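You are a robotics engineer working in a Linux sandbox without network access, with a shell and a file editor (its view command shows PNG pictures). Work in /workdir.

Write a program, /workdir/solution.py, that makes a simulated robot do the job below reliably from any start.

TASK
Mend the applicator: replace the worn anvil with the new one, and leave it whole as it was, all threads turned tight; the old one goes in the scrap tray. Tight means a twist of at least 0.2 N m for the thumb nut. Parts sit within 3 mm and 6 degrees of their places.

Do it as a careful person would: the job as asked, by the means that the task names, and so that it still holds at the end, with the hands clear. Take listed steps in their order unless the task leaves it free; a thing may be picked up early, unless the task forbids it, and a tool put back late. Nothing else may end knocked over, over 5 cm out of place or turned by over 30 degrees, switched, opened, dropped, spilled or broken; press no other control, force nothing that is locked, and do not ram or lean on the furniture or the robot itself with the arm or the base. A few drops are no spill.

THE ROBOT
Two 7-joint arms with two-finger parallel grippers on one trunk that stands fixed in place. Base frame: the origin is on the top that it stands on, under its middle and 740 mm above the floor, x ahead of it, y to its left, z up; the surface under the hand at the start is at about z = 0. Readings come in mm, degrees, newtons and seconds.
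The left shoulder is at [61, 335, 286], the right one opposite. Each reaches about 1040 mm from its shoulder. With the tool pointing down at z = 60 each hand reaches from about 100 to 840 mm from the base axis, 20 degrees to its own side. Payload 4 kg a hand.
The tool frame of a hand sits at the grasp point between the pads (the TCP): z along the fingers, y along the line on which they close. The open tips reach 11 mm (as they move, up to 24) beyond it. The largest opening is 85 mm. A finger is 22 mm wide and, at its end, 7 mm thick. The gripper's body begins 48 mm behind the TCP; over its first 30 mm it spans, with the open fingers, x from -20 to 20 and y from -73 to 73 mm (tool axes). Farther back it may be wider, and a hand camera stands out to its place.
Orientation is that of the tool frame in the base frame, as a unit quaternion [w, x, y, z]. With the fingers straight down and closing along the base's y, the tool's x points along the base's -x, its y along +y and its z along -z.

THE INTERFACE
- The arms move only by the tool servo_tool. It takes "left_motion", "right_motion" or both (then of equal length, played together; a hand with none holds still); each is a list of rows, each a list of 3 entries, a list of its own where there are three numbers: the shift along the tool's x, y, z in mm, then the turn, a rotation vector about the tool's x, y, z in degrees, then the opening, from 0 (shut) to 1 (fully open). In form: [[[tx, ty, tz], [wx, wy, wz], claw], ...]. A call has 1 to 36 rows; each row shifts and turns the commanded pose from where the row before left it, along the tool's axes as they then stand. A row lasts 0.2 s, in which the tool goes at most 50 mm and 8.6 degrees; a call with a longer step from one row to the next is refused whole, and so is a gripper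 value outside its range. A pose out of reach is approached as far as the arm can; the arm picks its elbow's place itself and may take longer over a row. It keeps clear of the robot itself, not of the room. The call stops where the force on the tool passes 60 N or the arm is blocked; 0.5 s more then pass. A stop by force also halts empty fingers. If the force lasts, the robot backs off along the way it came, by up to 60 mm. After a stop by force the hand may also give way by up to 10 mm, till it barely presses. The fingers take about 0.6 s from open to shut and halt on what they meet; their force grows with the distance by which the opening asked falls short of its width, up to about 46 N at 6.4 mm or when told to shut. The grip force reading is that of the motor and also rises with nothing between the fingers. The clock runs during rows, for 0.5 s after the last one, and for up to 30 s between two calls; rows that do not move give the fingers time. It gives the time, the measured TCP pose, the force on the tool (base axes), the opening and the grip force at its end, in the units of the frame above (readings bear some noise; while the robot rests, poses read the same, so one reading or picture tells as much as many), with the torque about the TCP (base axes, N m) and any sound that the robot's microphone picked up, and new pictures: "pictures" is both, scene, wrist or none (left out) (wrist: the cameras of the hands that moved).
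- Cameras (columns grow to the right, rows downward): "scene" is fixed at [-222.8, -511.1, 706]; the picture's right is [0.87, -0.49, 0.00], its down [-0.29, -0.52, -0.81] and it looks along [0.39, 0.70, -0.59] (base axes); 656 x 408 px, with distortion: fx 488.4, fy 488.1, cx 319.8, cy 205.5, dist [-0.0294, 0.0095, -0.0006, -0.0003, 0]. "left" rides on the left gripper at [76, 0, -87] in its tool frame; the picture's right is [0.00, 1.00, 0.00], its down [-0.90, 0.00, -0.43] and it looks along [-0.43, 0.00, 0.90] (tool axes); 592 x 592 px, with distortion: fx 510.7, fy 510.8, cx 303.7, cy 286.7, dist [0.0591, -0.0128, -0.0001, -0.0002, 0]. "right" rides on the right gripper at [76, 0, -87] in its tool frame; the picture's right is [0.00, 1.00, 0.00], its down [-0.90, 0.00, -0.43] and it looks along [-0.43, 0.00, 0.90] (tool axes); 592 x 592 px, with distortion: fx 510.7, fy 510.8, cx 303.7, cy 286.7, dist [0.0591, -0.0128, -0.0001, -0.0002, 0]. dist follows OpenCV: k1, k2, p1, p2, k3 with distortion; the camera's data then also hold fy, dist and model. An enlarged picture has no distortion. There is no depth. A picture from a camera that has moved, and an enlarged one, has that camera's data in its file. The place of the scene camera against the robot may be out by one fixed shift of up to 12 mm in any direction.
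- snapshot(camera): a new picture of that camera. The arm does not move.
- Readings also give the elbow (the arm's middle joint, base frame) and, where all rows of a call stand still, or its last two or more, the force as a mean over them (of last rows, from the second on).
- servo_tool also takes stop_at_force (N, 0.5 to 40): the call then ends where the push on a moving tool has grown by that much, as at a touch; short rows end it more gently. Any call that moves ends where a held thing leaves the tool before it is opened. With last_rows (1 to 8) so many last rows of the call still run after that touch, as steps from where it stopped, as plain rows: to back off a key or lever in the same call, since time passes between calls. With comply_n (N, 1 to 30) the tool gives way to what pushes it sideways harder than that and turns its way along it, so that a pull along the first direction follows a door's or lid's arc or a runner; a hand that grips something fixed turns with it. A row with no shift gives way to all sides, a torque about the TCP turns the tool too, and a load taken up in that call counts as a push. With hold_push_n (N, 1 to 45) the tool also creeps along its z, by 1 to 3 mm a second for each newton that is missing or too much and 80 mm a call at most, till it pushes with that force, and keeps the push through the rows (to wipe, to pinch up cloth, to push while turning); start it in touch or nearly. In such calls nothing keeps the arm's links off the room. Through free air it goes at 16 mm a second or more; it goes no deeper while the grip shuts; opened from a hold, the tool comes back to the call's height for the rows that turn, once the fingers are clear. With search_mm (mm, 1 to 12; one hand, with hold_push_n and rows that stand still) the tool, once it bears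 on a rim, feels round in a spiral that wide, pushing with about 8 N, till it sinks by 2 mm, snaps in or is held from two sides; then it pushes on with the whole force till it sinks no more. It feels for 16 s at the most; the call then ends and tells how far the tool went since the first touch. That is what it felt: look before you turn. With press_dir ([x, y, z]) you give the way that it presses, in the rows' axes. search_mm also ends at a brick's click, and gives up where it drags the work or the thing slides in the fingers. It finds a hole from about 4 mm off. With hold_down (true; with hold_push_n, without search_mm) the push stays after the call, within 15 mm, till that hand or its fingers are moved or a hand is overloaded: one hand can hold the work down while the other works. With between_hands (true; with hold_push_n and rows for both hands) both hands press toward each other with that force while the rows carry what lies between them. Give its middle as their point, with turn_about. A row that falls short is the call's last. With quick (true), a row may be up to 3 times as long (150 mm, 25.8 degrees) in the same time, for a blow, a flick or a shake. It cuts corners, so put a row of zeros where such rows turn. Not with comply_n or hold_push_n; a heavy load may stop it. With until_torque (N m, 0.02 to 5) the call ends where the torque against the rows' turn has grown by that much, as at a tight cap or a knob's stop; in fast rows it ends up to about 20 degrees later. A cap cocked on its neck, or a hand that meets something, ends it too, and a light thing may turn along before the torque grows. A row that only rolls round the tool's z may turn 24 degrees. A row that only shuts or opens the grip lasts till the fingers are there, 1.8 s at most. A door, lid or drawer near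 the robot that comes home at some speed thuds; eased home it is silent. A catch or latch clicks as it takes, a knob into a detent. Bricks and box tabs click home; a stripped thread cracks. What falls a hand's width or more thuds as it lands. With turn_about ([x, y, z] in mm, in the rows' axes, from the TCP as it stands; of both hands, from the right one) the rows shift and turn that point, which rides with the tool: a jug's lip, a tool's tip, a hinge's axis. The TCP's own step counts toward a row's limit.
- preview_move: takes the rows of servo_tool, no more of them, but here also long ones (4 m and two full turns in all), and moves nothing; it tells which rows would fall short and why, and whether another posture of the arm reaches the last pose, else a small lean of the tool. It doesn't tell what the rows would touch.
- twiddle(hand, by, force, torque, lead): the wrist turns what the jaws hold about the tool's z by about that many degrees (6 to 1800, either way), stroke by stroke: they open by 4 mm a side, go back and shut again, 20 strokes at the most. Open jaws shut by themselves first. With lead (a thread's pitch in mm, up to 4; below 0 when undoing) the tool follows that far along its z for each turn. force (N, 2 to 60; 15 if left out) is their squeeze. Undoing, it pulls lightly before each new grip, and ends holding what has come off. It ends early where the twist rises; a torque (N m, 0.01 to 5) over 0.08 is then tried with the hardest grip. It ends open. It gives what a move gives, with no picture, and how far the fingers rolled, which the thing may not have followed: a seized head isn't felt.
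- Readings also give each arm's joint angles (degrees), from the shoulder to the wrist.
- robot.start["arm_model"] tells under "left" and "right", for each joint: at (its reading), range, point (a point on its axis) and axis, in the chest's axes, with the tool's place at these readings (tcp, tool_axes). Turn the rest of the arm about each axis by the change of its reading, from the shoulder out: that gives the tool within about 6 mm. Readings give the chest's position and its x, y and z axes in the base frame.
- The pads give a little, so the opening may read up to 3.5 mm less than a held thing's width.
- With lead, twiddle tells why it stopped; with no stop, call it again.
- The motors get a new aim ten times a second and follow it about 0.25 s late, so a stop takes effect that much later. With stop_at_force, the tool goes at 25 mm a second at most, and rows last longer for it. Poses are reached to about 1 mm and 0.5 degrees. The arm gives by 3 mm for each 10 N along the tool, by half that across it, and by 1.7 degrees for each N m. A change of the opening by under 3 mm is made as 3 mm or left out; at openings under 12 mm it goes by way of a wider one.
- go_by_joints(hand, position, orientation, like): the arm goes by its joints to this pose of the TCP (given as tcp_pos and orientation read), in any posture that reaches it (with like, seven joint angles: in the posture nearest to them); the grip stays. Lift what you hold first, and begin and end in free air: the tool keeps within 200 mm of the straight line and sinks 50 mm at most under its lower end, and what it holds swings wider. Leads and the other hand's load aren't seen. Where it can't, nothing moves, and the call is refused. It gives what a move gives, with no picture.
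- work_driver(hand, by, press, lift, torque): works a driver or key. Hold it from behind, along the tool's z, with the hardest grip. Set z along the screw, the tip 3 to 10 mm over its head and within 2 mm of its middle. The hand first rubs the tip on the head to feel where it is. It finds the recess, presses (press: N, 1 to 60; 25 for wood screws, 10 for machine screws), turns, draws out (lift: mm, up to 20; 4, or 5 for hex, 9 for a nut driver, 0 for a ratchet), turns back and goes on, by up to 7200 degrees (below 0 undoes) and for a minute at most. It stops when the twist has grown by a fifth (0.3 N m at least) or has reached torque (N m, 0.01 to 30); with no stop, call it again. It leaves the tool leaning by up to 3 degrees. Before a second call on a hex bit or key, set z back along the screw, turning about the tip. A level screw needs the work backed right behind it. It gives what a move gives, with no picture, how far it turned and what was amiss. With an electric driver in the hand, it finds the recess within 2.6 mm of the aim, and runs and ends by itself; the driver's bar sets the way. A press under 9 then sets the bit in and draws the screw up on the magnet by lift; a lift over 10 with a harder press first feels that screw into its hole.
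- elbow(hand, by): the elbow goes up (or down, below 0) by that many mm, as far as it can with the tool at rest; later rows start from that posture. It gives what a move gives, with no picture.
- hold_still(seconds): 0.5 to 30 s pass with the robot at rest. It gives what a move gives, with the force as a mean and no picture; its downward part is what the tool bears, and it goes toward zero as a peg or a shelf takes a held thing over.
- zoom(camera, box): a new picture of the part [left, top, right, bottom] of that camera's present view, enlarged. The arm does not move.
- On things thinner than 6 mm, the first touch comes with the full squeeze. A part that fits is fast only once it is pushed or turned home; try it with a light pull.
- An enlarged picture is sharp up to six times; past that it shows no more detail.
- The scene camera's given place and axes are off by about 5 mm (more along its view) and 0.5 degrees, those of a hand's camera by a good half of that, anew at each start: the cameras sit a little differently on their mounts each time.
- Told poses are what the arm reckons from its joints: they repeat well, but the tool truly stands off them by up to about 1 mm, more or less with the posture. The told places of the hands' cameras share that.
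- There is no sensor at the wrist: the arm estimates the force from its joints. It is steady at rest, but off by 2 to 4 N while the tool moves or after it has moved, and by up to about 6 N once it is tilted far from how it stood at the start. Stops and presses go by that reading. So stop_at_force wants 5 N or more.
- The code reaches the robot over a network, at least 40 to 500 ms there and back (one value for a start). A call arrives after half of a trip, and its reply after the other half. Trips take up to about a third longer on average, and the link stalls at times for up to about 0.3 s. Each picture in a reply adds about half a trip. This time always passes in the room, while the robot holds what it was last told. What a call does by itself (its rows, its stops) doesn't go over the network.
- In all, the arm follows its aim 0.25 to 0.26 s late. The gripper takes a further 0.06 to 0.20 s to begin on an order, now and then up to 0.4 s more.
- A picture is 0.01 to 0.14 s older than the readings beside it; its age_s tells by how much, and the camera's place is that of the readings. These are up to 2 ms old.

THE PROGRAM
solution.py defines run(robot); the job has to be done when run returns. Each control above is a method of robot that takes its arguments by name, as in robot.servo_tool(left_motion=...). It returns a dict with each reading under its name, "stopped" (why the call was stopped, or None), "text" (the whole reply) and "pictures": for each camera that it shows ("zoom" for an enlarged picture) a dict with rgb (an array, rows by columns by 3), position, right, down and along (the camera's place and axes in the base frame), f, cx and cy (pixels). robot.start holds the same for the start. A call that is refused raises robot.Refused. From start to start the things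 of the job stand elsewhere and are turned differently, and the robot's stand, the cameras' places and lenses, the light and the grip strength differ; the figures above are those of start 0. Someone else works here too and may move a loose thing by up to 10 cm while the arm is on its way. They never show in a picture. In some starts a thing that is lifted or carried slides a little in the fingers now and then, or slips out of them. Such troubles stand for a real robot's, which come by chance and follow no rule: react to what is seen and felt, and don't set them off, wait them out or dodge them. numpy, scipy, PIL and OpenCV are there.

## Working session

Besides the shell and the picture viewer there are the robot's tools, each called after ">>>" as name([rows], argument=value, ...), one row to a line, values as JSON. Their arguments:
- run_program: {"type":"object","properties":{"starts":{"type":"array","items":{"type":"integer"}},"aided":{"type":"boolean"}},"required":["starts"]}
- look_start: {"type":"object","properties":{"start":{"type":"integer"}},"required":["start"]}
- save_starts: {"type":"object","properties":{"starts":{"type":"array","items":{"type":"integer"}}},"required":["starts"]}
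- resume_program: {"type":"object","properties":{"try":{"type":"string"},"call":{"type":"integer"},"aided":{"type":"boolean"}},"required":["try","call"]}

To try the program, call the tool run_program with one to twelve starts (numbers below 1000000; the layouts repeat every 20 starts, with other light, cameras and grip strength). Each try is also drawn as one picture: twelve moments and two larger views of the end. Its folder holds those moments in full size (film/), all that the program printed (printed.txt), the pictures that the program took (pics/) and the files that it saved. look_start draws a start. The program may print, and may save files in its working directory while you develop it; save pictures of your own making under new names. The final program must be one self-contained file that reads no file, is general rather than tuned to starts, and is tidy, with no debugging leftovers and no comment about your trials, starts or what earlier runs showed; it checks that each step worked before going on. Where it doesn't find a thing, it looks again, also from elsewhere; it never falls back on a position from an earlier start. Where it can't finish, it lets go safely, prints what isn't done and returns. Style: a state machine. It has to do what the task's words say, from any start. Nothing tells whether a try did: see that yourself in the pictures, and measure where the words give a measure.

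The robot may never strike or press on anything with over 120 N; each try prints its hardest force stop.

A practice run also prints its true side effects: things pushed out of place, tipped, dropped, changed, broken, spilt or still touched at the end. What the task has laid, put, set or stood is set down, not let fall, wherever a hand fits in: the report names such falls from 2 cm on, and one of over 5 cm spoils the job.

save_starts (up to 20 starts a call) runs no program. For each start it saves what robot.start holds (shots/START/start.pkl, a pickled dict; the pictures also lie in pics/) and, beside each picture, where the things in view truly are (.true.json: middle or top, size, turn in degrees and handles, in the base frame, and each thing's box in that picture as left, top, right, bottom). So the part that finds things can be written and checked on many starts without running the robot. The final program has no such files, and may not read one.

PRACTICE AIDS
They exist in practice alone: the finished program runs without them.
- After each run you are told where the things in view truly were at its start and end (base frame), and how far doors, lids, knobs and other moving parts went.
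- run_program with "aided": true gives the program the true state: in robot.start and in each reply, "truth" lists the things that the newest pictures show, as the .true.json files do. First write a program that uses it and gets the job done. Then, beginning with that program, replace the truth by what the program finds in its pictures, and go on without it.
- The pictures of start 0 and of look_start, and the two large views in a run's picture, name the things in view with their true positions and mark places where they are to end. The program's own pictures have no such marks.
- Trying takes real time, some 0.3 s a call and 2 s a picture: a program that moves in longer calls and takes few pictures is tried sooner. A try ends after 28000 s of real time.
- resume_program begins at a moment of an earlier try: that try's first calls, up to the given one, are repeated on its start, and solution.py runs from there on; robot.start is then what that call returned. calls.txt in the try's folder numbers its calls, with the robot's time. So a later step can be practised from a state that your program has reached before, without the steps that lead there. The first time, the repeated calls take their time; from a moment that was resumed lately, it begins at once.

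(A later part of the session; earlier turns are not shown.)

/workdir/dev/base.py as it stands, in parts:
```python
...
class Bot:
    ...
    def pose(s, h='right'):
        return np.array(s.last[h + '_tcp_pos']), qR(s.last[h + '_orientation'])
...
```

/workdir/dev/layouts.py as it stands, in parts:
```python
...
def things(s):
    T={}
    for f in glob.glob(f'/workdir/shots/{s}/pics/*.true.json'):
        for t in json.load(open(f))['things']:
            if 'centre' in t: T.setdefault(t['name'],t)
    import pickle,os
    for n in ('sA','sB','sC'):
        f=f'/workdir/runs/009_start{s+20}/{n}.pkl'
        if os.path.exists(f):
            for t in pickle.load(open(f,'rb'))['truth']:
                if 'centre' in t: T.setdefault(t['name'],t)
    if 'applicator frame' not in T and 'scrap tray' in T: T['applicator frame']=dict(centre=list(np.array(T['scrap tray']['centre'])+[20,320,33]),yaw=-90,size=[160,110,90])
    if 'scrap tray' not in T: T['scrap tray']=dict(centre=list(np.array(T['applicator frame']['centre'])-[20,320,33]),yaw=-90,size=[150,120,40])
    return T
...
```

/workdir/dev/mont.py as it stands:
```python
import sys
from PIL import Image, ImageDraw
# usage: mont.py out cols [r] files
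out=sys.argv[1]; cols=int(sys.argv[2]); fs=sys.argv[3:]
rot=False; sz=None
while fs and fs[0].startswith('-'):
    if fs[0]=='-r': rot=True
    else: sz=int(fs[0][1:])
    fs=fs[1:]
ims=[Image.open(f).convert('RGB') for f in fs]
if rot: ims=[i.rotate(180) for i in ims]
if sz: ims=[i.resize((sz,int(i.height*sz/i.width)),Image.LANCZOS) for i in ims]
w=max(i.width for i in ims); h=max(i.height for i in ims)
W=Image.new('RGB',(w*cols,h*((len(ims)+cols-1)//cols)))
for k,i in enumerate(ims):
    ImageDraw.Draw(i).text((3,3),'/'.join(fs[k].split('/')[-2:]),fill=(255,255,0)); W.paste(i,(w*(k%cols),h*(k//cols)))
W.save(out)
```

>>> run_program(starts=[32,33,34,35,36,37,38,39], aided=true)

```text
start 32: the program ran to its end; ended at 45 s after 41 calls; force stops 0; side effects: none; picture: runs/010_start32/film.png
truly, at the start (base frame, mm): new anvil middle [234.0, 23.0, 22.0], turned -69.0 degrees; anvil keeper middle [168.0, 200.0, 45.0], turned -90.0 degrees; terminal guide middle [168.0, 200.0, 54.0], turned -90.0 degrees; applicator ram middle [197.0, 200.0, 92.0], turned -90.0 degrees; thumb nut middle [168.0, 254.0, 68.0], turned -90.0 degrees; thumb nut middle [168.0, 146.0, 68.0], turned -90.0 degrees; worn anvil middle [168.0, 200.0, 50.0], turned -90.0 degrees; scrap tray top [170.0, -120.0, 6.0], turned -90.0 degrees; leaflet middle [478.0, 141.0, 133.0], turned -78.0 degrees
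truly, at the end (base frame, mm): new anvil middle [234.0, 23.0, 22.0], turned -69.0 degrees; anvil keeper middle [168.0, 200.0, 45.0], turned -90.0 degrees; terminal guide middle [168.0, 200.0, 54.0], turned -90.0 degrees; applicator ram middle [197.0, 200.0, 92.0], turned -90.0 degrees; thumb nut middle [168.0, 254.0, 68.0], turned -90.0 degrees; thumb nut middle [168.0, 146.0, 68.0], turned -90.0 degrees; worn anvil middle [168.0, 200.0, 50.0], turned -90.0 degrees; scrap tray top [170.0, -120.0, 6.0], turned -90.0 degrees; applicator frame middle [190.0, 200.0, 53.0], turned -90.0 degrees; leaflet middle [478.0, 141.0, 133.0], turned -78.0 degrees; scrap tray middle [170.0, -120.0, 20.0], turned -90.0 degrees

start 33: the program ran to its end; ended at 47 s after 38 calls; force stops 0; side effects: none; picture: runs/010_start33/film.png
truly, at the start (base frame, mm): new anvil middle [38.0, 177.0, 22.0], turned 73.0 degrees; anvil keeper middle [118.0, 150.0, 45.0], turned -90.0 degrees; terminal guide middle [118.0, 150.0, 54.0], turned -90.0 degrees; applicator ram middle [147.0, 150.0, 92.0], turned -90.0 degrees; thumb nut middle [118.0, 204.0, 68.0], turned -90.0 degrees; thumb nut middle [118.0, 96.0, 68.0], turned -90.0 degrees; worn anvil middle [118.0, 150.0, 50.0], turned -90.0 degrees; scrap tray top [120.0, -170.0, 6.0], turned -90.0 degrees; leaflet middle [390.0, 65.0, 133.0], turned -104.0 degrees; applicator frame middle [140.0, 150.0, 53.0], turned -90.0 degrees
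truly, at the end (base frame, mm): new anvil middle [38.0, 177.0, 22.0], turned 73.0 degrees; anvil keeper middle [118.0, 150.0, 45.0], turned -90.0 degrees; terminal guide middle [118.0, 150.0, 54.0], turned -90.0 degrees; applicator ram middle [147.0, 150.0, 92.0], turned -90.0 degrees; thumb nut middle [118.0, 204.0, 68.0], turned -90.0 degrees; thumb nut middle [118.0, 96.0, 68.0], turned -90.0 degrees; worn anvil middle [118.0, 150.0, 50.0], turned -90.0 degrees; scrap tray top [120.0, -170.0, 6.0], turned -90.0 degrees; applicator frame middle [140.0, 150.0, 53.0], turned -90.0 degrees; leaflet middle [390.0, 65.0, 133.0], turned -104.0 degrees; scrap tray middle [120.0, -170.0, 20.0], turned -90.0 degrees

start 34: the program crashed; ended at 13 s after 8 calls; force stops 0; side effects: none; picture: runs/010_start34/film.png
truly, at the start (base frame, mm): new anvil middle [40.0, 240.0, 22.0], turned -27.0 degrees; anvil keeper middle [168.0, 200.0, 45.0], turned -90.0 degrees; terminal guide middle [168.0, 200.0, 54.0], turned -90.0 degrees; applicator ram middle [197.0, 200.0, 92.0], turned -90.0 degrees; thumb nut middle [168.0, 254.0, 68.0], turned -90.0 degrees; thumb nut middle [168.0, 146.0, 68.0], turned -90.0 degrees; worn anvil middle [168.0, 200.0, 50.0], turned -90.0 degrees; scrap tray top [170.0, -120.0, 6.0], turned -90.0 degrees; leaflet middle [432.0, 70.0, 133.0], turned -77.0 degrees; applicator frame middle [190.0, 200.0, 53.0], turned -90.0 degrees; scrap tray middle [170.0, -120.0, 20.0], turned -90.0 degrees
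truly, at the end (base frame, mm): new anvil middle [40.0, 240.0, 22.0], turned -27.0 degrees; anvil keeper middle [168.0, 200.0, 45.0], turned -90.0 degrees; terminal guide middle [168.0, 200.0, 54.0], turned -90.0 degrees; applicator ram middle [197.0, 200.0, 92.0], turned -90.0 degrees; thumb nut middle [168.0, 254.0, 68.0], turned -90.0 degrees; thumb nut middle [168.0, 146.0, 68.0], turned -90.0 degrees; worn anvil middle [168.0, 200.0, 50.0], turned -90.0 degrees; scrap tray top [170.0, -120.0, 6.0], turned -90.0 degrees; applicator frame middle [190.0, 200.0, 53.0], turned -90.0 degrees; leaflet middle [432.0, 70.0, 133.0], turned -77.0 degrees; scrap tray middle [170.0, -120.0, 20.0], turned -90.0 degrees
Traceback (most recent call last):
  File "solution.py", line 88, in run
    b.go([200, 170, 340], down(-175)); b.go(); tr += b.snap('sB')['truth']
    ~~~~^^^^^^^^^^^^^^^^^^^^^^^^^^^^^
  File "solution.py", line 50, in go
    if s.last['stopped'] and 'stop_at_force' not in kw or np.linalg.norm(q - p) > 8 and not s.last['stopped']: raise RuntimeError('stop')
                                                                                                               ^^^^^^^^^^^^^^^^^^^^^^^^^^
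RuntimeError: stop

start 35: the program ran to its end; ended at 47 s after 41 calls; force stops 0; side effects: none; picture: runs/010_start35/film.png
truly, at the start (base frame, mm): new anvil middle [49.0, 161.0, 22.0], turned -81.0 degrees; anvil keeper middle [168.0, 150.0, 45.0], turned -90.0 degrees; terminal guide middle [168.0, 150.0, 54.0], turned -90.0 degrees; applicator ram middle [197.0, 150.0, 92.0], turned -90.0 degrees; thumb nut middle [168.0, 204.0, 68.0], turned -90.0 degrees; thumb nut middle [168.0, 96.0, 68.0], turned -90.0 degrees; worn anvil middle [168.0, 150.0, 50.0], turned -90.0 degrees; scrap tray top [170.0, -170.0, 6.0], turned -90.0 degrees; leaflet middle [427.0, 152.0, 133.0], turned -89.0 degrees; applicator frame middle [190.0, 150.0, 53.0], turned -90.0 degrees; scrap tray middle [170.0, -170.0, 20.0], turned -90.0 degrees
truly, at the end (base frame, mm): new anvil middle [49.0, 161.0, 22.0], turned -81.0 degrees; anvil keeper middle [168.0, 150.0, 45.0], turned -90.0 degrees; terminal guide middle [168.0, 150.0, 54.0], turned -90.0 degrees; applicator ram middle [197.0, 150.0, 92.0], turned -90.0 degrees; thumb nut middle [168.0, 204.0, 68.0], turned -90.0 degrees; thumb nut middle [168.0, 96.0, 68.0], turned -90.0 degrees; worn anvil middle [168.0, 150.0, 50.0], turned -90.0 degrees; scrap tray top [170.0, -170.0, 6.0], turned -90.0 degrees; applicator frame middle [190.0, 150.0, 53.0], turned -90.0 degrees; leaflet middle [427.0, 152.0, 133.0], turned -89.0 degrees; scrap tray middle [170.0, -170.0, 20.0], turned -90.0 degrees

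start 36: the program ran to its end; ended at 59 s after 41 calls; force stops 0; side effects: none; picture: runs/010_start36/film.png
truly, at the start (base frame, mm): new anvil middle [128.0, -3.0, 22.0], turned 9.0 degrees; anvil keeper middle [168.0, 150.0, 45.0], turned -90.0 degrees; terminal guide middle [168.0, 150.0, 54.0], turned -90.0 degrees; applicator ram middle [197.0, 150.0, 92.0], turned -90.0 degrees; thumb nut middle [168.0, 204.0, 68.0], turned -90.0 degrees; thumb nut middle [168.0, 96.0, 68.0], turned -90.0 degrees; worn anvil middle [168.0, 150.0, 50.0], turned -90.0 degrees; scrap tray top [170.0, -170.0, 6.0], turned -90.0 degrees; leaflet middle [452.0, 204.0, 133.0], turned -83.0 degrees; applicator frame middle [190.0, 150.0, 53.0], turned -90.0 degrees; scrap tray middle [170.0, -170.0, 20.0], turned -90.0 degrees
truly, at the end (base frame, mm): new anvil middle [128.0, -3.0, 22.0], turned 9.0 degrees; anvil keeper middle [168.0, 150.0, 45.0], turned -90.0 degrees; terminal guide middle [168.0, 150.0, 54.0], turned -90.0 degrees; applicator ram middle [197.0, 150.0, 92.0], turned -90.0 degrees; thumb nut middle [168.0, 204.0, 68.0], turned -90.0 degrees; thumb nut middle [168.0, 96.0, 68.0], turned -90.0 degrees; worn anvil middle [168.0, 150.0, 50.0], turned -90.0 degrees; scrap tray top [170.0, -170.0, 6.0], turned -90.0 degrees; applicator frame middle [190.0, 150.0, 53.0], turned -90.0 degrees; scrap tray middle [170.0, -170.0, 20.0], turned -90.0 degrees; leaflet middle [452.0, 204.0, 133.0], turned -83.0 degrees

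start 37: the program ran to its end; ended at 46 s after 41 calls; force stops 0; side effects: none; picture: runs/010_start37/film.png
truly, at the start (base frame, mm): new anvil middle [98.0, 9.0, 22.0], turned 136.0 degrees; anvil keeper middle [118.0, 150.0, 45.0], turned -90.0 degrees; terminal guide middle [118.0, 150.0, 54.0], turned -90.0 degrees; applicator ram middle [147.0, 150.0, 92.0], turned -90.0 degrees; thumb nut middle [118.0, 204.0, 68.0], turned -90.0 degrees; thumb nut middle [118.0, 96.0, 68.0], turned -90.0 degrees; worn anvil middle [118.0, 150.0, 50.0], turned -90.0 degrees; scrap tray top [120.0, -170.0, 6.0], turned -90.0 degrees; leaflet middle [336.0, 191.0, 133.0], turned -85.0 degrees; applicator frame middle [140.0, 150.0, 53.0], turned -90.0 degrees
truly, at the end (base frame, mm): new anvil middle [98.0, 9.0, 22.0], turned 136.0 degrees; anvil keeper middle [118.0, 150.0, 45.0], turned -90.0 degrees; terminal guide middle [118.0, 150.0, 54.0], turned -90.0 degrees; applicator ram middle [147.0, 150.0, 92.0], turned -90.0 degrees; thumb nut middle [118.0, 204.0, 68.0], turned -90.0 degrees; thumb nut middle [118.0, 96.0, 68.0], turned -90.0 degrees; worn anvil middle [118.0, 150.0, 50.0], turned -90.0 degrees; scrap tray top [120.0, -170.0, 6.0], turned -90.0 degrees; applicator frame middle [140.0, 150.0, 53.0], turned -90.0 degrees; leaflet middle [336.0, 191.0, 133.0], turned -85.0 degrees; scrap tray middle [120.0, -170.0, 20.0], turned -90.0 degrees

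start 38: the program ran to its end; ended at 43 s after 41 calls; force stops 0; side effects: none; picture: runs/010_start38/film.png
truly, at the start (base frame, mm): new anvil middle [90.0, 79.0, 22.0], turned -12.0 degrees; anvil keeper middle [168.0, 200.0, 45.0], turned -90.0 degrees; terminal guide middle [168.0, 200.0, 54.0], turned -90.0 degrees; applicator ram middle [197.0, 200.0, 92.0], turned -90.0 degrees; thumb nut middle [168.0, 254.0, 68.0], turned -90.0 degrees; thumb nut middle [168.0, 146.0, 68.0], turned -90.0 degrees; worn anvil middle [168.0, 200.0, 50.0], turned -90.0 degrees; scrap tray top [170.0, -120.0, 6.0], turned -90.0 degrees; leaflet middle [380.0, 329.0, 133.0], turned -85.0 degrees; applicator frame middle [190.0, 200.0, 53.0], turned -90.0 degrees; scrap tray middle [170.0, -120.0, 20.0], turned -90.0 degrees
truly, at the end (base frame, mm): new anvil middle [90.0, 79.0, 22.0], turned -12.0 degrees; anvil keeper middle [168.0, 200.0, 45.0], turned -90.0 degrees; terminal guide middle [168.0, 200.0, 54.0], turned -90.0 degrees; applicator ram middle [197.0, 200.0, 92.0], turned -90.0 degrees; thumb nut middle [168.0, 254.0, 68.0], turned -90.0 degrees; thumb nut middle [168.0, 146.0, 68.0], turned -90.0 degrees; worn anvil middle [168.0, 200.0, 50.0], turned -90.0 degrees; scrap tray top [170.0, -120.0, 6.0], turned -90.0 degrees; applicator frame middle [190.0, 200.0, 53.0], turned -90.0 degrees; scrap tray middle [170.0, -120.0, 20.0], turned -90.0 degrees; leaflet middle [380.0, 329.0, 133.0], turned -85.0 degrees

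start 39: the program ran to its end; ended at 40 s after 41 calls; force stops 0; side effects: none; picture: runs/010_start39/film.png
truly, at the start (base frame, mm): new anvil middle [52.0, 112.0, 22.0], turned -76.0 degrees; anvil keeper middle [168.0, 200.0, 45.0], turned -90.0 degrees; terminal guide middle [168.0, 200.0, 54.0], turned -90.0 degrees; applicator ram middle [197.0, 200.0, 92.0], turned -90.0 degrees; thumb nut middle [168.0, 254.0, 68.0], turned -90.0 degrees; thumb nut middle [168.0, 146.0, 68.0], turned -90.0 degrees; worn anvil middle [168.0, 200.0, 50.0], turned -90.0 degrees; scrap tray top [170.0, -120.0, 6.0], turned -90.0 degrees; leaflet middle [384.0, 86.0, 133.0], turned -94.0 degrees; applicator frame middle [190.0, 200.0, 53.0], turned -90.0 degrees; scrap tray middle [170.0, -120.0, 20.0], turned -90.0 degrees
truly, at the end (base frame, mm): new anvil middle [52.0, 112.0, 22.0], turned -76.0 degrees; anvil keeper middle [168.0, 200.0, 45.0], turned -90.0 degrees; terminal guide middle [168.0, 200.0, 54.0], turned -90.0 degrees; applicator ram middle [197.0, 200.0, 92.0], turned -90.0 degrees; thumb nut middle [168.0, 254.0, 68.0], turned -90.0 degrees; thumb nut middle [168.0, 146.0, 68.0], turned -90.0 degrees; worn anvil middle [168.0, 200.0, 50.0], turned -90.0 degrees; scrap tray top [170.0, -120.0, 6.0], turned -90.0 degrees; applicator frame middle [190.0, 200.0, 53.0], turned -90.0 degrees; leaflet middle [384.0, 86.0, 133.0], turned -94.0 degrees; scrap tray middle [170.0, -120.0, 20.0], turned -90.0 degrees
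```

```bash
cd /workdir; cut -c1-330 runs/010_start34/log.txt | tail -4; sed -i "s#f=f'/workdir/runs/009_start{s+20}/{n}.pkl'#f=f'/workdir/runs/{9+(s>11):03d}_start{s+20}/{n}.pkl'#" dev/layouts.py; python dev/layouts.py >/dev/null && cp pics/m.png pics/layouts.png
```

```text
go [209.7  50.  339.9] yaw -89.9 z [-0.16  0.16] F [-0.5, 0.9, -0.5] T [0.09, 0.11, -0.01] w 85.1 0.0 j [78 13 12 85 -3 82 25] stop None t 7.1
go [209.9  50.1 339.9] yaw -89.7 z [-0.24  0.08] F [-0.8, 1.0, -0.5] T [0.07, 0.05, -0.02] w 85.1 0.1 j [78 13 12 85 -3 82 25] stop None t 8.0
go [201.6 153.7 339.6] yaw -163.3 z [-0.11 -0.02] F [-2.1, 0.1, -1.4] T [0.07, -0.19, -0.04] w 85.1 0.0 j [ 58  30 -28  65  13  89 -67] stop None t 13.3
   TEXT ['right hand out of reach, approached as far as the arm can: row 10 (row 10: the arm would meet the other arm; short by 5.0 mm and 4.0 degrees)']
```

View /workdir/pics/layouts.png

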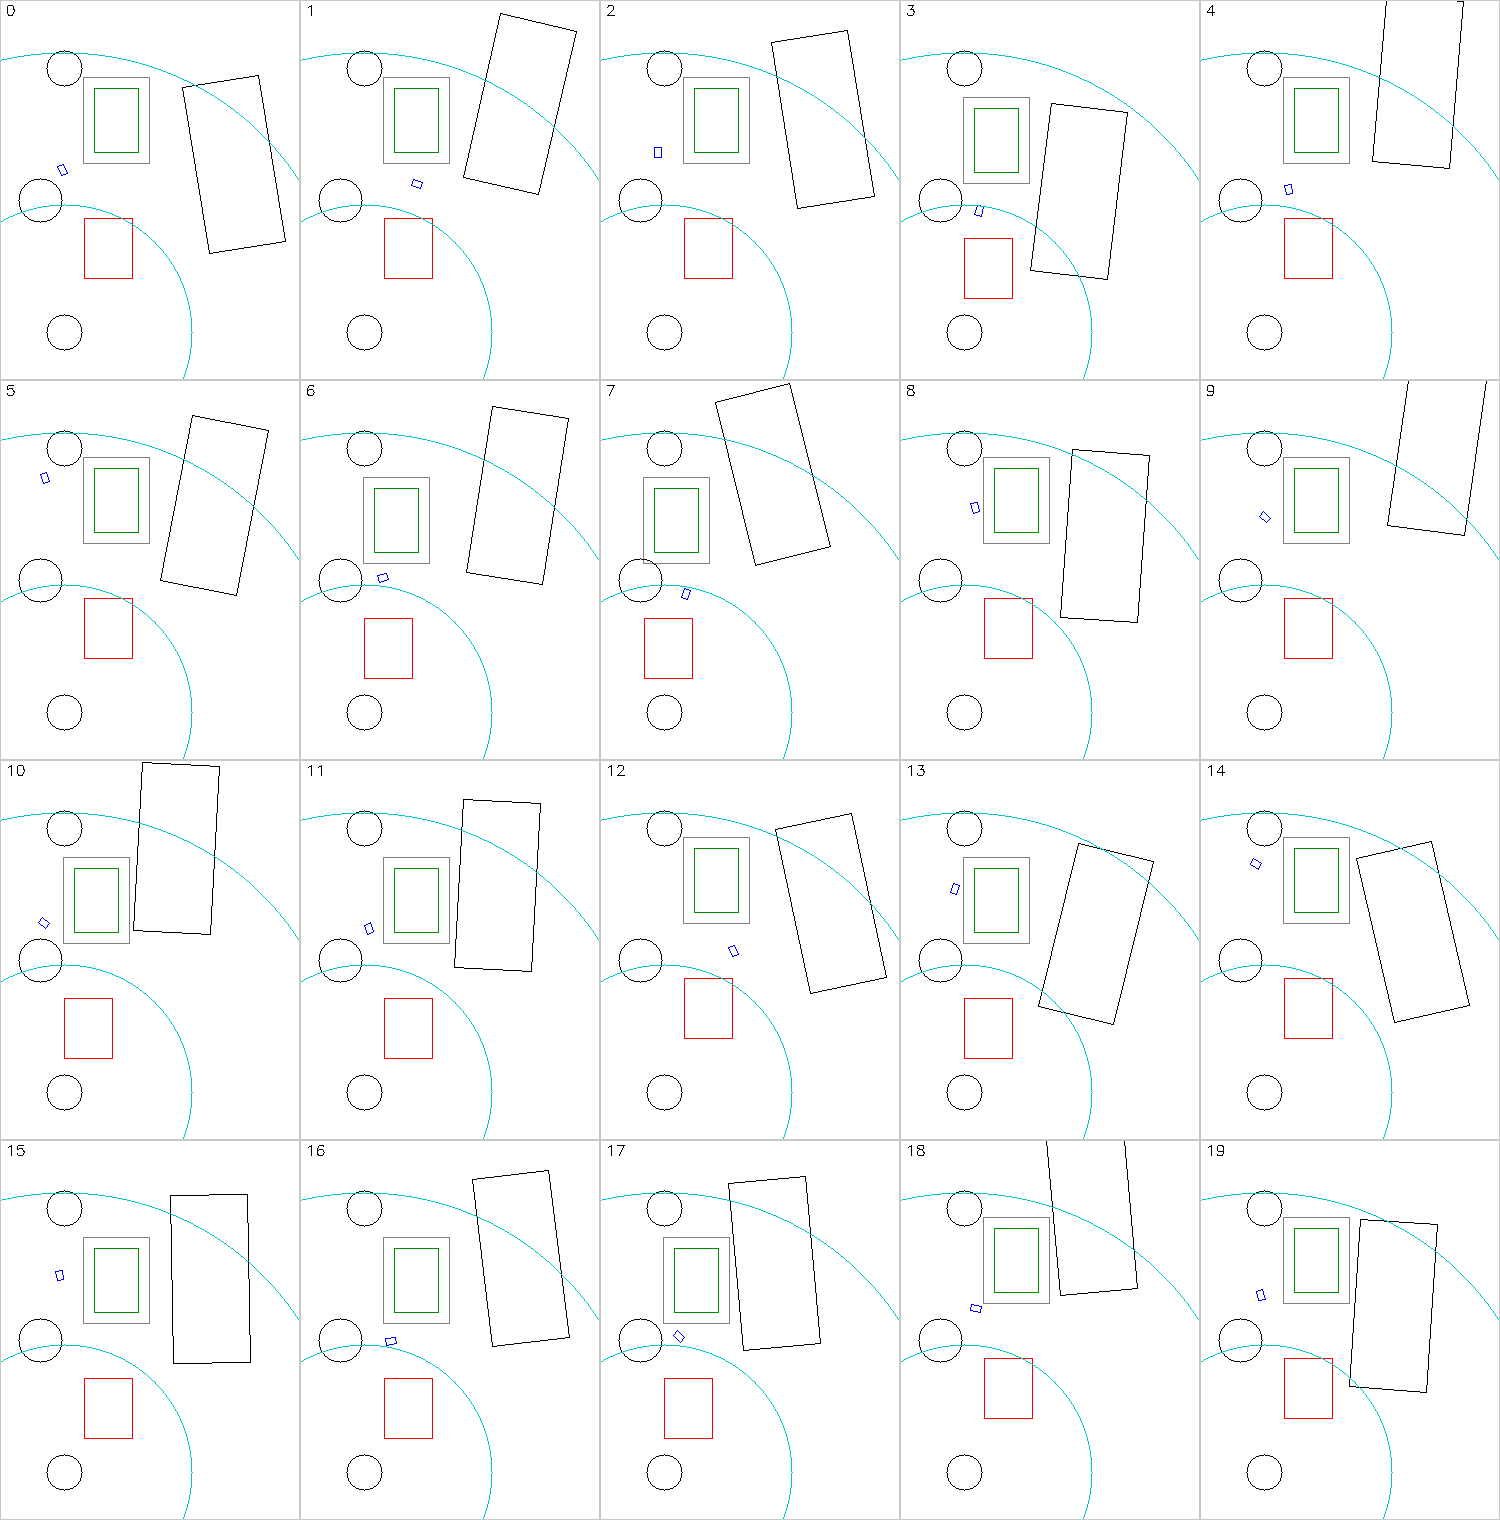

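```bash
cd /workdir; python - <<'E'
import pickle,numpy as np
for s in range(20):
    r=pickle.load(open(f'shots/{s}/start.pkl','rb')); p=r['pictures']['right']
    print(s,np.round(r['left_tcp_pos']).astype(int),np.round(r['left_joint angles']).astype(int),np.round(r['left_elbow']).astype(int),'|',np.round(r['right_tcp_pos']).astype(int),r['right_orientation'],np.round(r['right_joint angles']).astype(int),np.round(p['position']-r['right_tcp_pos'],1))
E
python dev/mont.py pics/m.png 2 shots/{0,7,14,9}/pics/000_scene.png
```

```text
0 [424 484 318] [   8   14   40   92   -9   78 -147] [163 322 694] | [373  51 350] [0.0, 0.0, 1.0, 0.0] [ 52  25   3  66  -1  89 130] [-76.2  -0.6  86.1]
1 [395 506 342] [   6   10   41   91   -7   81 -144] [138 329 699] | [374  40 293] [0.0, 0.0, 1.0, 0.0] [ 52  25   4  77  -2  78 132] [-77.1   0.2  86. ]
2 [378 461 400] [   0    4   24   86   -2   91 -156] [ 90 336 706] | [373  46 294] [0.001, 0.0, 1.0, 0.001] [ 53  25   4  76  -2  78 132] [-75.9  -0.3  86. ]
3 [419 498 345] [   1   12   34   87   -7   83 -147] [154 335 696] | [458  45 362] [0.0, 0.0, 1.0, 0.0] [ 46  34   6  50  -3  97 139] [-76.2   0.8  85.9]
4 [369 507 410] [  -6    6   28   82   -2   93 -147] [103 340 704] | [377   2 341] [0.001, 0.002, 1.0, 0.001] [ 49  20   4  75  -1  84 135] [-76.4  -1.1  85.7]
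5 [395 541 371] [  -8   12   31   83   -6   87 -141] [147 348 697] | [370  69 368] [0.0, 0.001, 1.0, 0.0] [ 54  27   4  60  -2  93 129] [-76.1  -0.7  86.2]
6 [398 418 363] [  24    5   44   92   -4   84 -160] [100 320 705] | [460  19 358] [0.001, 0.0, 1.0, -0.002] [ 31  33 -21  54  11  95 132] [-76.9  -0.6  86. ]
7 [381 488 393] [  -1    6   30   85   -3   90 -150] [106 337 704] | [376  12 294] [0.0, 0.0, 1.0, 0.001] [ 46  22  -1  81   0  77 132] [-76.3   0.6  85.9]
8 [386 440 367] [   0    4   21   92   -1   85 -159] [ 91 336 706] | [460   0 378] [0.0, 0.002, 1.0, 0.0] [ 39  29   0  54   0  96 140] [-75.9   0.7  86.4]
9 [395 422 414] [  10    4   28   83   -2   93 -162] [ 95 330 705] | [375  27 340] [0.0, 0.001, 1.0, 0.0] [ 49  23   2  72  -1  86 132] [-77.1  -0.2  85.9]
10 [386 431 338] [   1    4   20   97   -1   79 -160] [ 92 335 705] | [374  36 342] [-0.002, 0.002, 1.0, -0.001] [ 49  24   0  70   0  87 131] [-77.2   0.3  85.8]
11 [380 531 377] [  -6    9   31   85   -4   88 -142] [128 344 701] | [374  42 293] [0.0, 0.0, 1.0, 0.0] [ 52  25   4  77  -2  78 132] [-77.    0.7  86.2]
12 [394 546 324] [  -9   13   30   90   -7   79 -140] [155 352 695] | [375   8 388] [0.0, -0.001, 1.0, 0.0] [ 46  21  -1  66   0  93 133] [-75.8  -1.2  86.2]
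13 [369 507 350] [  -3    6   30   93   -3   82 -146] [107 339 704] | [374  40 317] [0.001, 0.0, 1.0, 0.0] [ 50  24   0  74   0  82 130] [-77.    0.5  86.1]
14 [417 544 382] [  -2   16   40   78  -10   90 -139] [176 342 690] | [459   6 362] [0.0, -0.001, 1.0, 0.0] [ 39  30  -1  57   1  94 140] [-76.6   0.8  86.1]
15 [409 560 373] [  -8   15   36   79   -9   89 -137] [173 352 691] | [452  83 322] [-0.001, 0.0, 1.0, 0.0] [ 49  37   6  51  -3  92 136] [-76.9   0.   86.2]
16 [449 452 346] [  25   18   60   86  -16   85 -145] [188 280 684] | [376  21 321] [0.0, 0.001, 1.0, 0.0] [ 48  22   0  76   0  82 132] [-76.6   0.8  86. ]
17 [424 462 348] [  20   13   51   89  -10   83 -148] [154 304 695] | [376  19 293] [0.0, 0.001, 1.0, 0.001] [ 48  23   0  80   0  77 132] [-75.5  -1.   84.5]
18 [378 501 352] [  -8    7   24   92   -3   82 -148] [110 343 704] | [375  25 351] [0.0, 0.0, 1.0, 0.001] [ 49  22   2  70  -1  87 132] [-76.4  -1.1  85.7]
19 [403 461 378] [   7    7   33   86   -4   87 -154] [118 330 703] | [376  30 354] [0.002, 0.001, 1.0, 0.002] [ 50  23   2  69  -1  88 132] [-77.6   0.1  86. ]
```

View /workdir/pics/m.png

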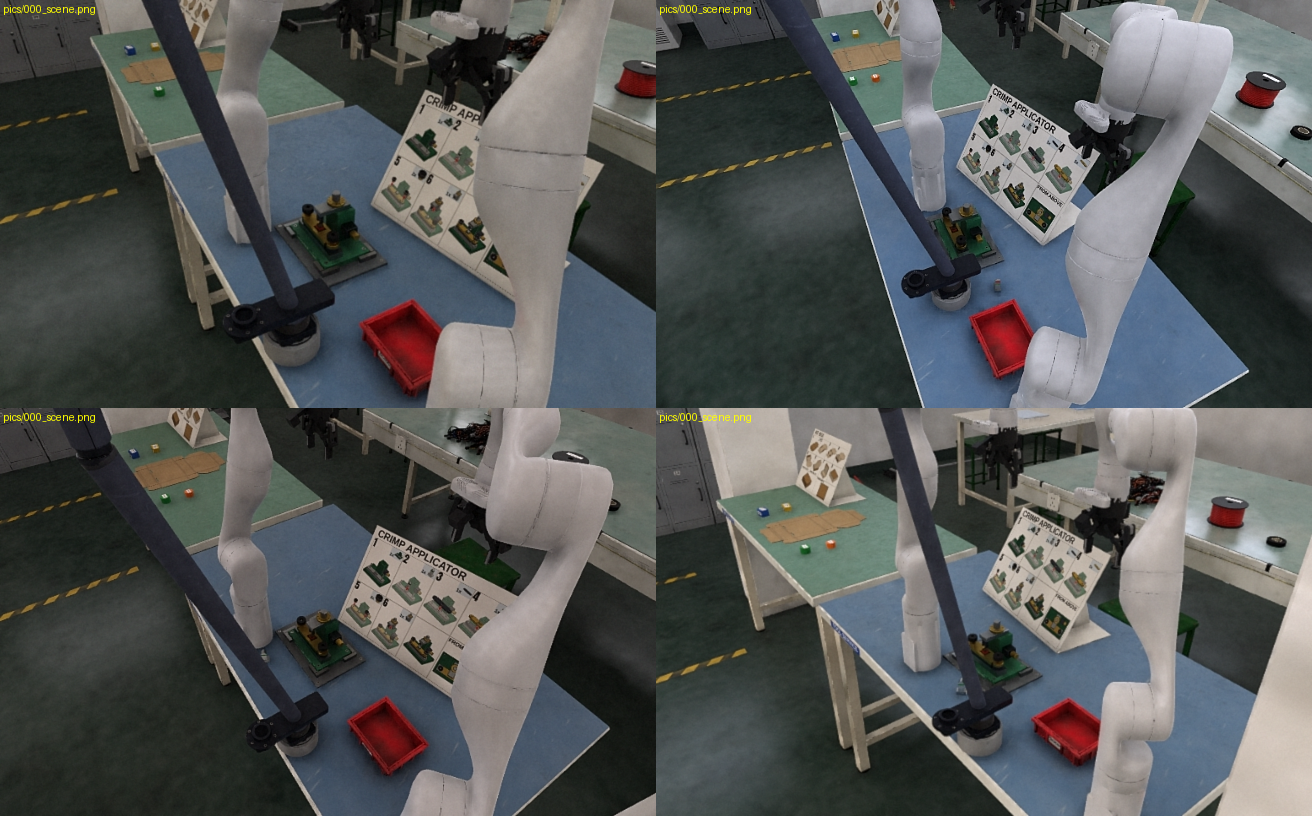

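```bash
mkdir -p /workdir/src; cd /workdir; cat > src/10_geometry.py <<'E'
# ---------------------------------------------------------------- geometry

UP = np.array([0.0, 0.0, 1.0])


def rotation(axis, degrees):
    axis = np.eye(3)["xyz".index(axis)] if isinstance(axis, str) else unit(axis)
    return Rotation.from_rotvec(np.radians(degrees) * axis).as_matrix()


def unit(v):
    v = np.asarray(v, float)
    return v / np.maximum(np.linalg.norm(v, axis=-1, keepdims=True), 1e-9)


def angle_between(a, b):
    return float(np.degrees(np.arccos(np.clip(unit(a) @ unit(b), -1, 1))))


def wrapped(degrees, period=360.0):
    return (degrees + period / 2) % period - period / 2


class Pose:
    """A place and an orientation; a @ b is the pose b, given in the frame a."""

    def __init__(self, p=(0, 0, 0), R=np.eye(3)):
        self.p, self.R = np.array(p, float), np.array(R, float)

    def __matmul__(self, other):
        return Pose(self.p + self.R @ other.p, self.R @ other.R)

    def inverse(self):
        return Pose(-self.R.T @ self.p, self.R.T)

    def points(self, local):
        return np.asarray(local, float) @ self.R.T + self.p

    def shifted(self, by):
        return Pose(self.p + by, self.R)

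    def raised(self, by):
        return self.shifted(by * UP)

    def spun(self, degrees):
        """Turned about the vertical through its own origin."""
        return Pose(self.p, rotation("z", degrees) @ self.R)

    def turn_to(self, other):
        """The rotation vector, in degrees and own axes, that leads to the other orientation."""
        return Rotation.from_matrix(self.R.T @ other.R).as_rotvec(degrees=True)

    def gap_to(self, other):
        return np.linalg.norm(other.p - self.p), np.linalg.norm(self.turn_to(other))

    def between(self, other, share):
        turn = Rotation.from_rotvec(share * self.turn_to(other), degrees=True).as_matrix()
        return Pose(self.p + share * (other.p - self.p), self.R @ turn)


class Solid:
    """A convex body between two anticlockwise outlines, less its holes.

    `top` is the colour of its level faces and `side` that of the others. The edges of a body
    that is not `exact` are not measured: it only hides things and takes up room.
    """

    def __init__(self, low, high, top, side=None, holes=(), exact=True):
        self.low, self.high = np.array(low, float), np.array(high, float)
        self.top, self.side, self.holes, self.exact = top, side or top, holes, exact
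        self.round = len(self.low) > 12
        sides = unit(np.cross(np.roll(self.low, -1, 0) - self.low, self.high - self.low))
        cap = unit(np.cross(self.high[1] - self.high[0], self.high[2] - self.high[1]))
        base = unit(np.cross(self.low[2] - self.low[1], self.low[1] - self.low[0]))
        self.normals = np.vstack([sides, cap, base])
        self.offsets = np.sum(self.normals * np.vstack([self.low, self.high[0], self.low[0]]), 1)
        self.corners = np.vstack([self.low, self.high])
        self.middle = self.corners.mean(0)
        self.radius = np.linalg.norm(self.corners - self.middle, axis=1).max()

    def span(self, origin, rays):
        """Where unit rays enter and leave the full body, and through which faces."""
        slope = rays @ self.normals.T
        slope[np.abs(slope) < 1e-9] = 1e-9
        reach = (self.offsets - self.normals @ origin) / slope
        enter, leave = np.where(slope < 0, reach, -np.inf), np.where(slope > 0, reach, np.inf)
        return enter.max(1), leave.min(1), enter.argmax(1), leave.argmin(1)

    def hit(self, origin, rays):
        """The distance along each ray to the surface (inf for a miss) and the normal there."""
        near, far, face, _ = self.span(origin, rays)
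        normal = self.normals[face]
        for hole in self.holes:
            enter, leave, _, wall = hole.span(origin, rays)
            inside = (enter <= near + 1e-3) & (near < leave)
            near = np.where(inside, leave, near)
            normal[inside] = -hole.normals[wall[inside]]
        return np.where((near < far - 1e-3) & (near > 0), near, np.inf), normal

    def edges(self, spacing):
        """Rows of point, tangent and the normals of the two faces, along every edge."""
        rows, count = [], len(self.low)
        for k in range(count):
            after = (k + 1) % count
            creases = [(self.low[k], self.low[after], 0), (self.high[k], self.high[after], 0),
                       (self.low[k], self.high[k], self.round)]
            for a, b, smooth in creases:
                n = max(1, round(np.linalg.norm(b - a) / spacing))
                points = a + np.outer((np.arange(n) + 0.5) / n, b - a)
                rest = np.r_[unit(b - a), smooth * self.normals[k - 1], smooth * self.normals[k]]
                rows.append(np.hstack([points, np.tile(rest, (n, 1))]))
        return np.vstack(rows + [hole.edges(spacing) for hole in self.holes])


def rectangle(x, y, z):
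    return [(x[0], y[0], z), (x[1], y[0], z), (x[1], y[1], z), (x[0], y[1], z)]


def about(half, middle=0.0):
    return middle - half, middle + half


def box(x, y, z, top="any", **more):
    return Solid(rectangle(x, y, z[0]), rectangle(x, y, z[1]), top, **more)


def disc(radius, z, top="any", at=(0, 0), **more):
    angles = np.linspace(0, 2 * np.pi, 28, endpoint=False)
    ring = np.c_[np.cos(angles), np.sin(angles)] * radius * 1.003 + at
    return Solid(*(np.c_[ring, np.full(len(ring), level)] for level in z), top, **more)


class Shape:
    """The solids of one rigid thing, in its own frame."""

    def __init__(self, *solids, spacing=1.5):
        self.solids = solids
        self.edges = np.vstack([s.edges(spacing) for s in solids if s.exact] + [np.zeros((0, 12))])
        self.corners = np.vstack([s.corners for s in solids])
        self.middle = (self.corners.min(0) + self.corners.max(0)) / 2
        self.radius = np.linalg.norm(self.corners - self.middle, axis=1).max()


class Body:
    """A shape at a pose in the base frame."""

    def __init__(self, shape, pose):
        self.shape, self.pose = shape, pose

    @property
    def middle(self):
        return self.pose.points(self.shape.middle)


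def trace(bodies, origin, rays):
    """For unit rays from one point: the distance, body, colour and normal of what each meets."""
    distance, which = np.full(len(rays), np.inf), np.full(len(rays), -1)
    colour, normal = np.full(len(rays), -1), np.zeros((len(rays), 3))
    for index, body in enumerate(bodies):
        start, local = body.pose.inverse().points(origin), rays @ body.pose.R
        for solid in body.shape.solids:
            toward = solid.middle - start
            near = np.flatnonzero(toward @ toward - (local @ toward) ** 2 < solid.radius ** 2)
            reach, facing = solid.hit(start, local[near])
            closer = reach < distance[near]
            near, facing = near[closer], facing[closer] @ body.pose.R.T
            distance[near], which[near], normal[near] = reach[closer], index, facing
            colour[near] = np.where(facing[:, 2] > 0.75, COLOUR[solid.top], COLOUR[solid.side])
    return distance, which, colour, normal
E
python dev/mont.py pics/m.png 3 -r -500 runs/008_start0/empty{0,5}_zoom.png runs/004_start0/ramv{0,1,2,3}_zoom.png runs/008_start0/{nutsv,newv,anvilv0}_zoom.png; ls runs/008_start0/*.pkl runs/007_start0/*.pkl runs/00[2345]_start0/*.pkl | sed 's#runs/##; s#_start0##; s#.pkl##' | tr '\n' ' '
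```

```text
002/leaf1 002/leaf2 002/leaf3 002/leaf4 002/leaf5 002/leaf6 002/leafb 002/top0 002/v0 002/v1 002/v2 002/v3 002/v4 002/v5 002/v6 002/z0 002/z1 002/z2 002/z3 002/z4 002/z5 002/z6 003/fing0 003/fing10 003/fing20 003/fing30 003/fing40 003/fing60 003/fing80 003/m0 003/m1 003/m2 003/m3 003/m4 003/m5 003/v1 003/v2 003/v3 003/v5 003/z1 003/z2 003/z3 003/z5 004/nut_pre 004/nut_t1 004/ram_grip 004/ram_pre 004/ram_up 004/ramv0 004/ramv1 004/ramv2 004/ramv3 005/nut_t2 005/nut_t3 005/nut_up 007/nut_up0 007/nut_up1 007/ram_grip 007/ram_up 008/afterguide0 008/afterguide1 008/afterguide2 008/afterkeeper0 008/afterkeeper1 008/afterkeeper2 008/anvil_pre 008/anvil_up 008/anvilv0 008/anvilv1 008/anvilv2 008/empty0 008/empty1 008/empty2 008/empty3 008/empty4 008/empty5 008/guide_grip 008/guide_pre 008/guide_up 008/guidev0 008/guidev1 008/guidev2 008/keeper_grip 008/keeper_pre 008/keeper_up 008/newv 008/nutsv 008/platesv0 008/platesv1 008/platesv2 
```

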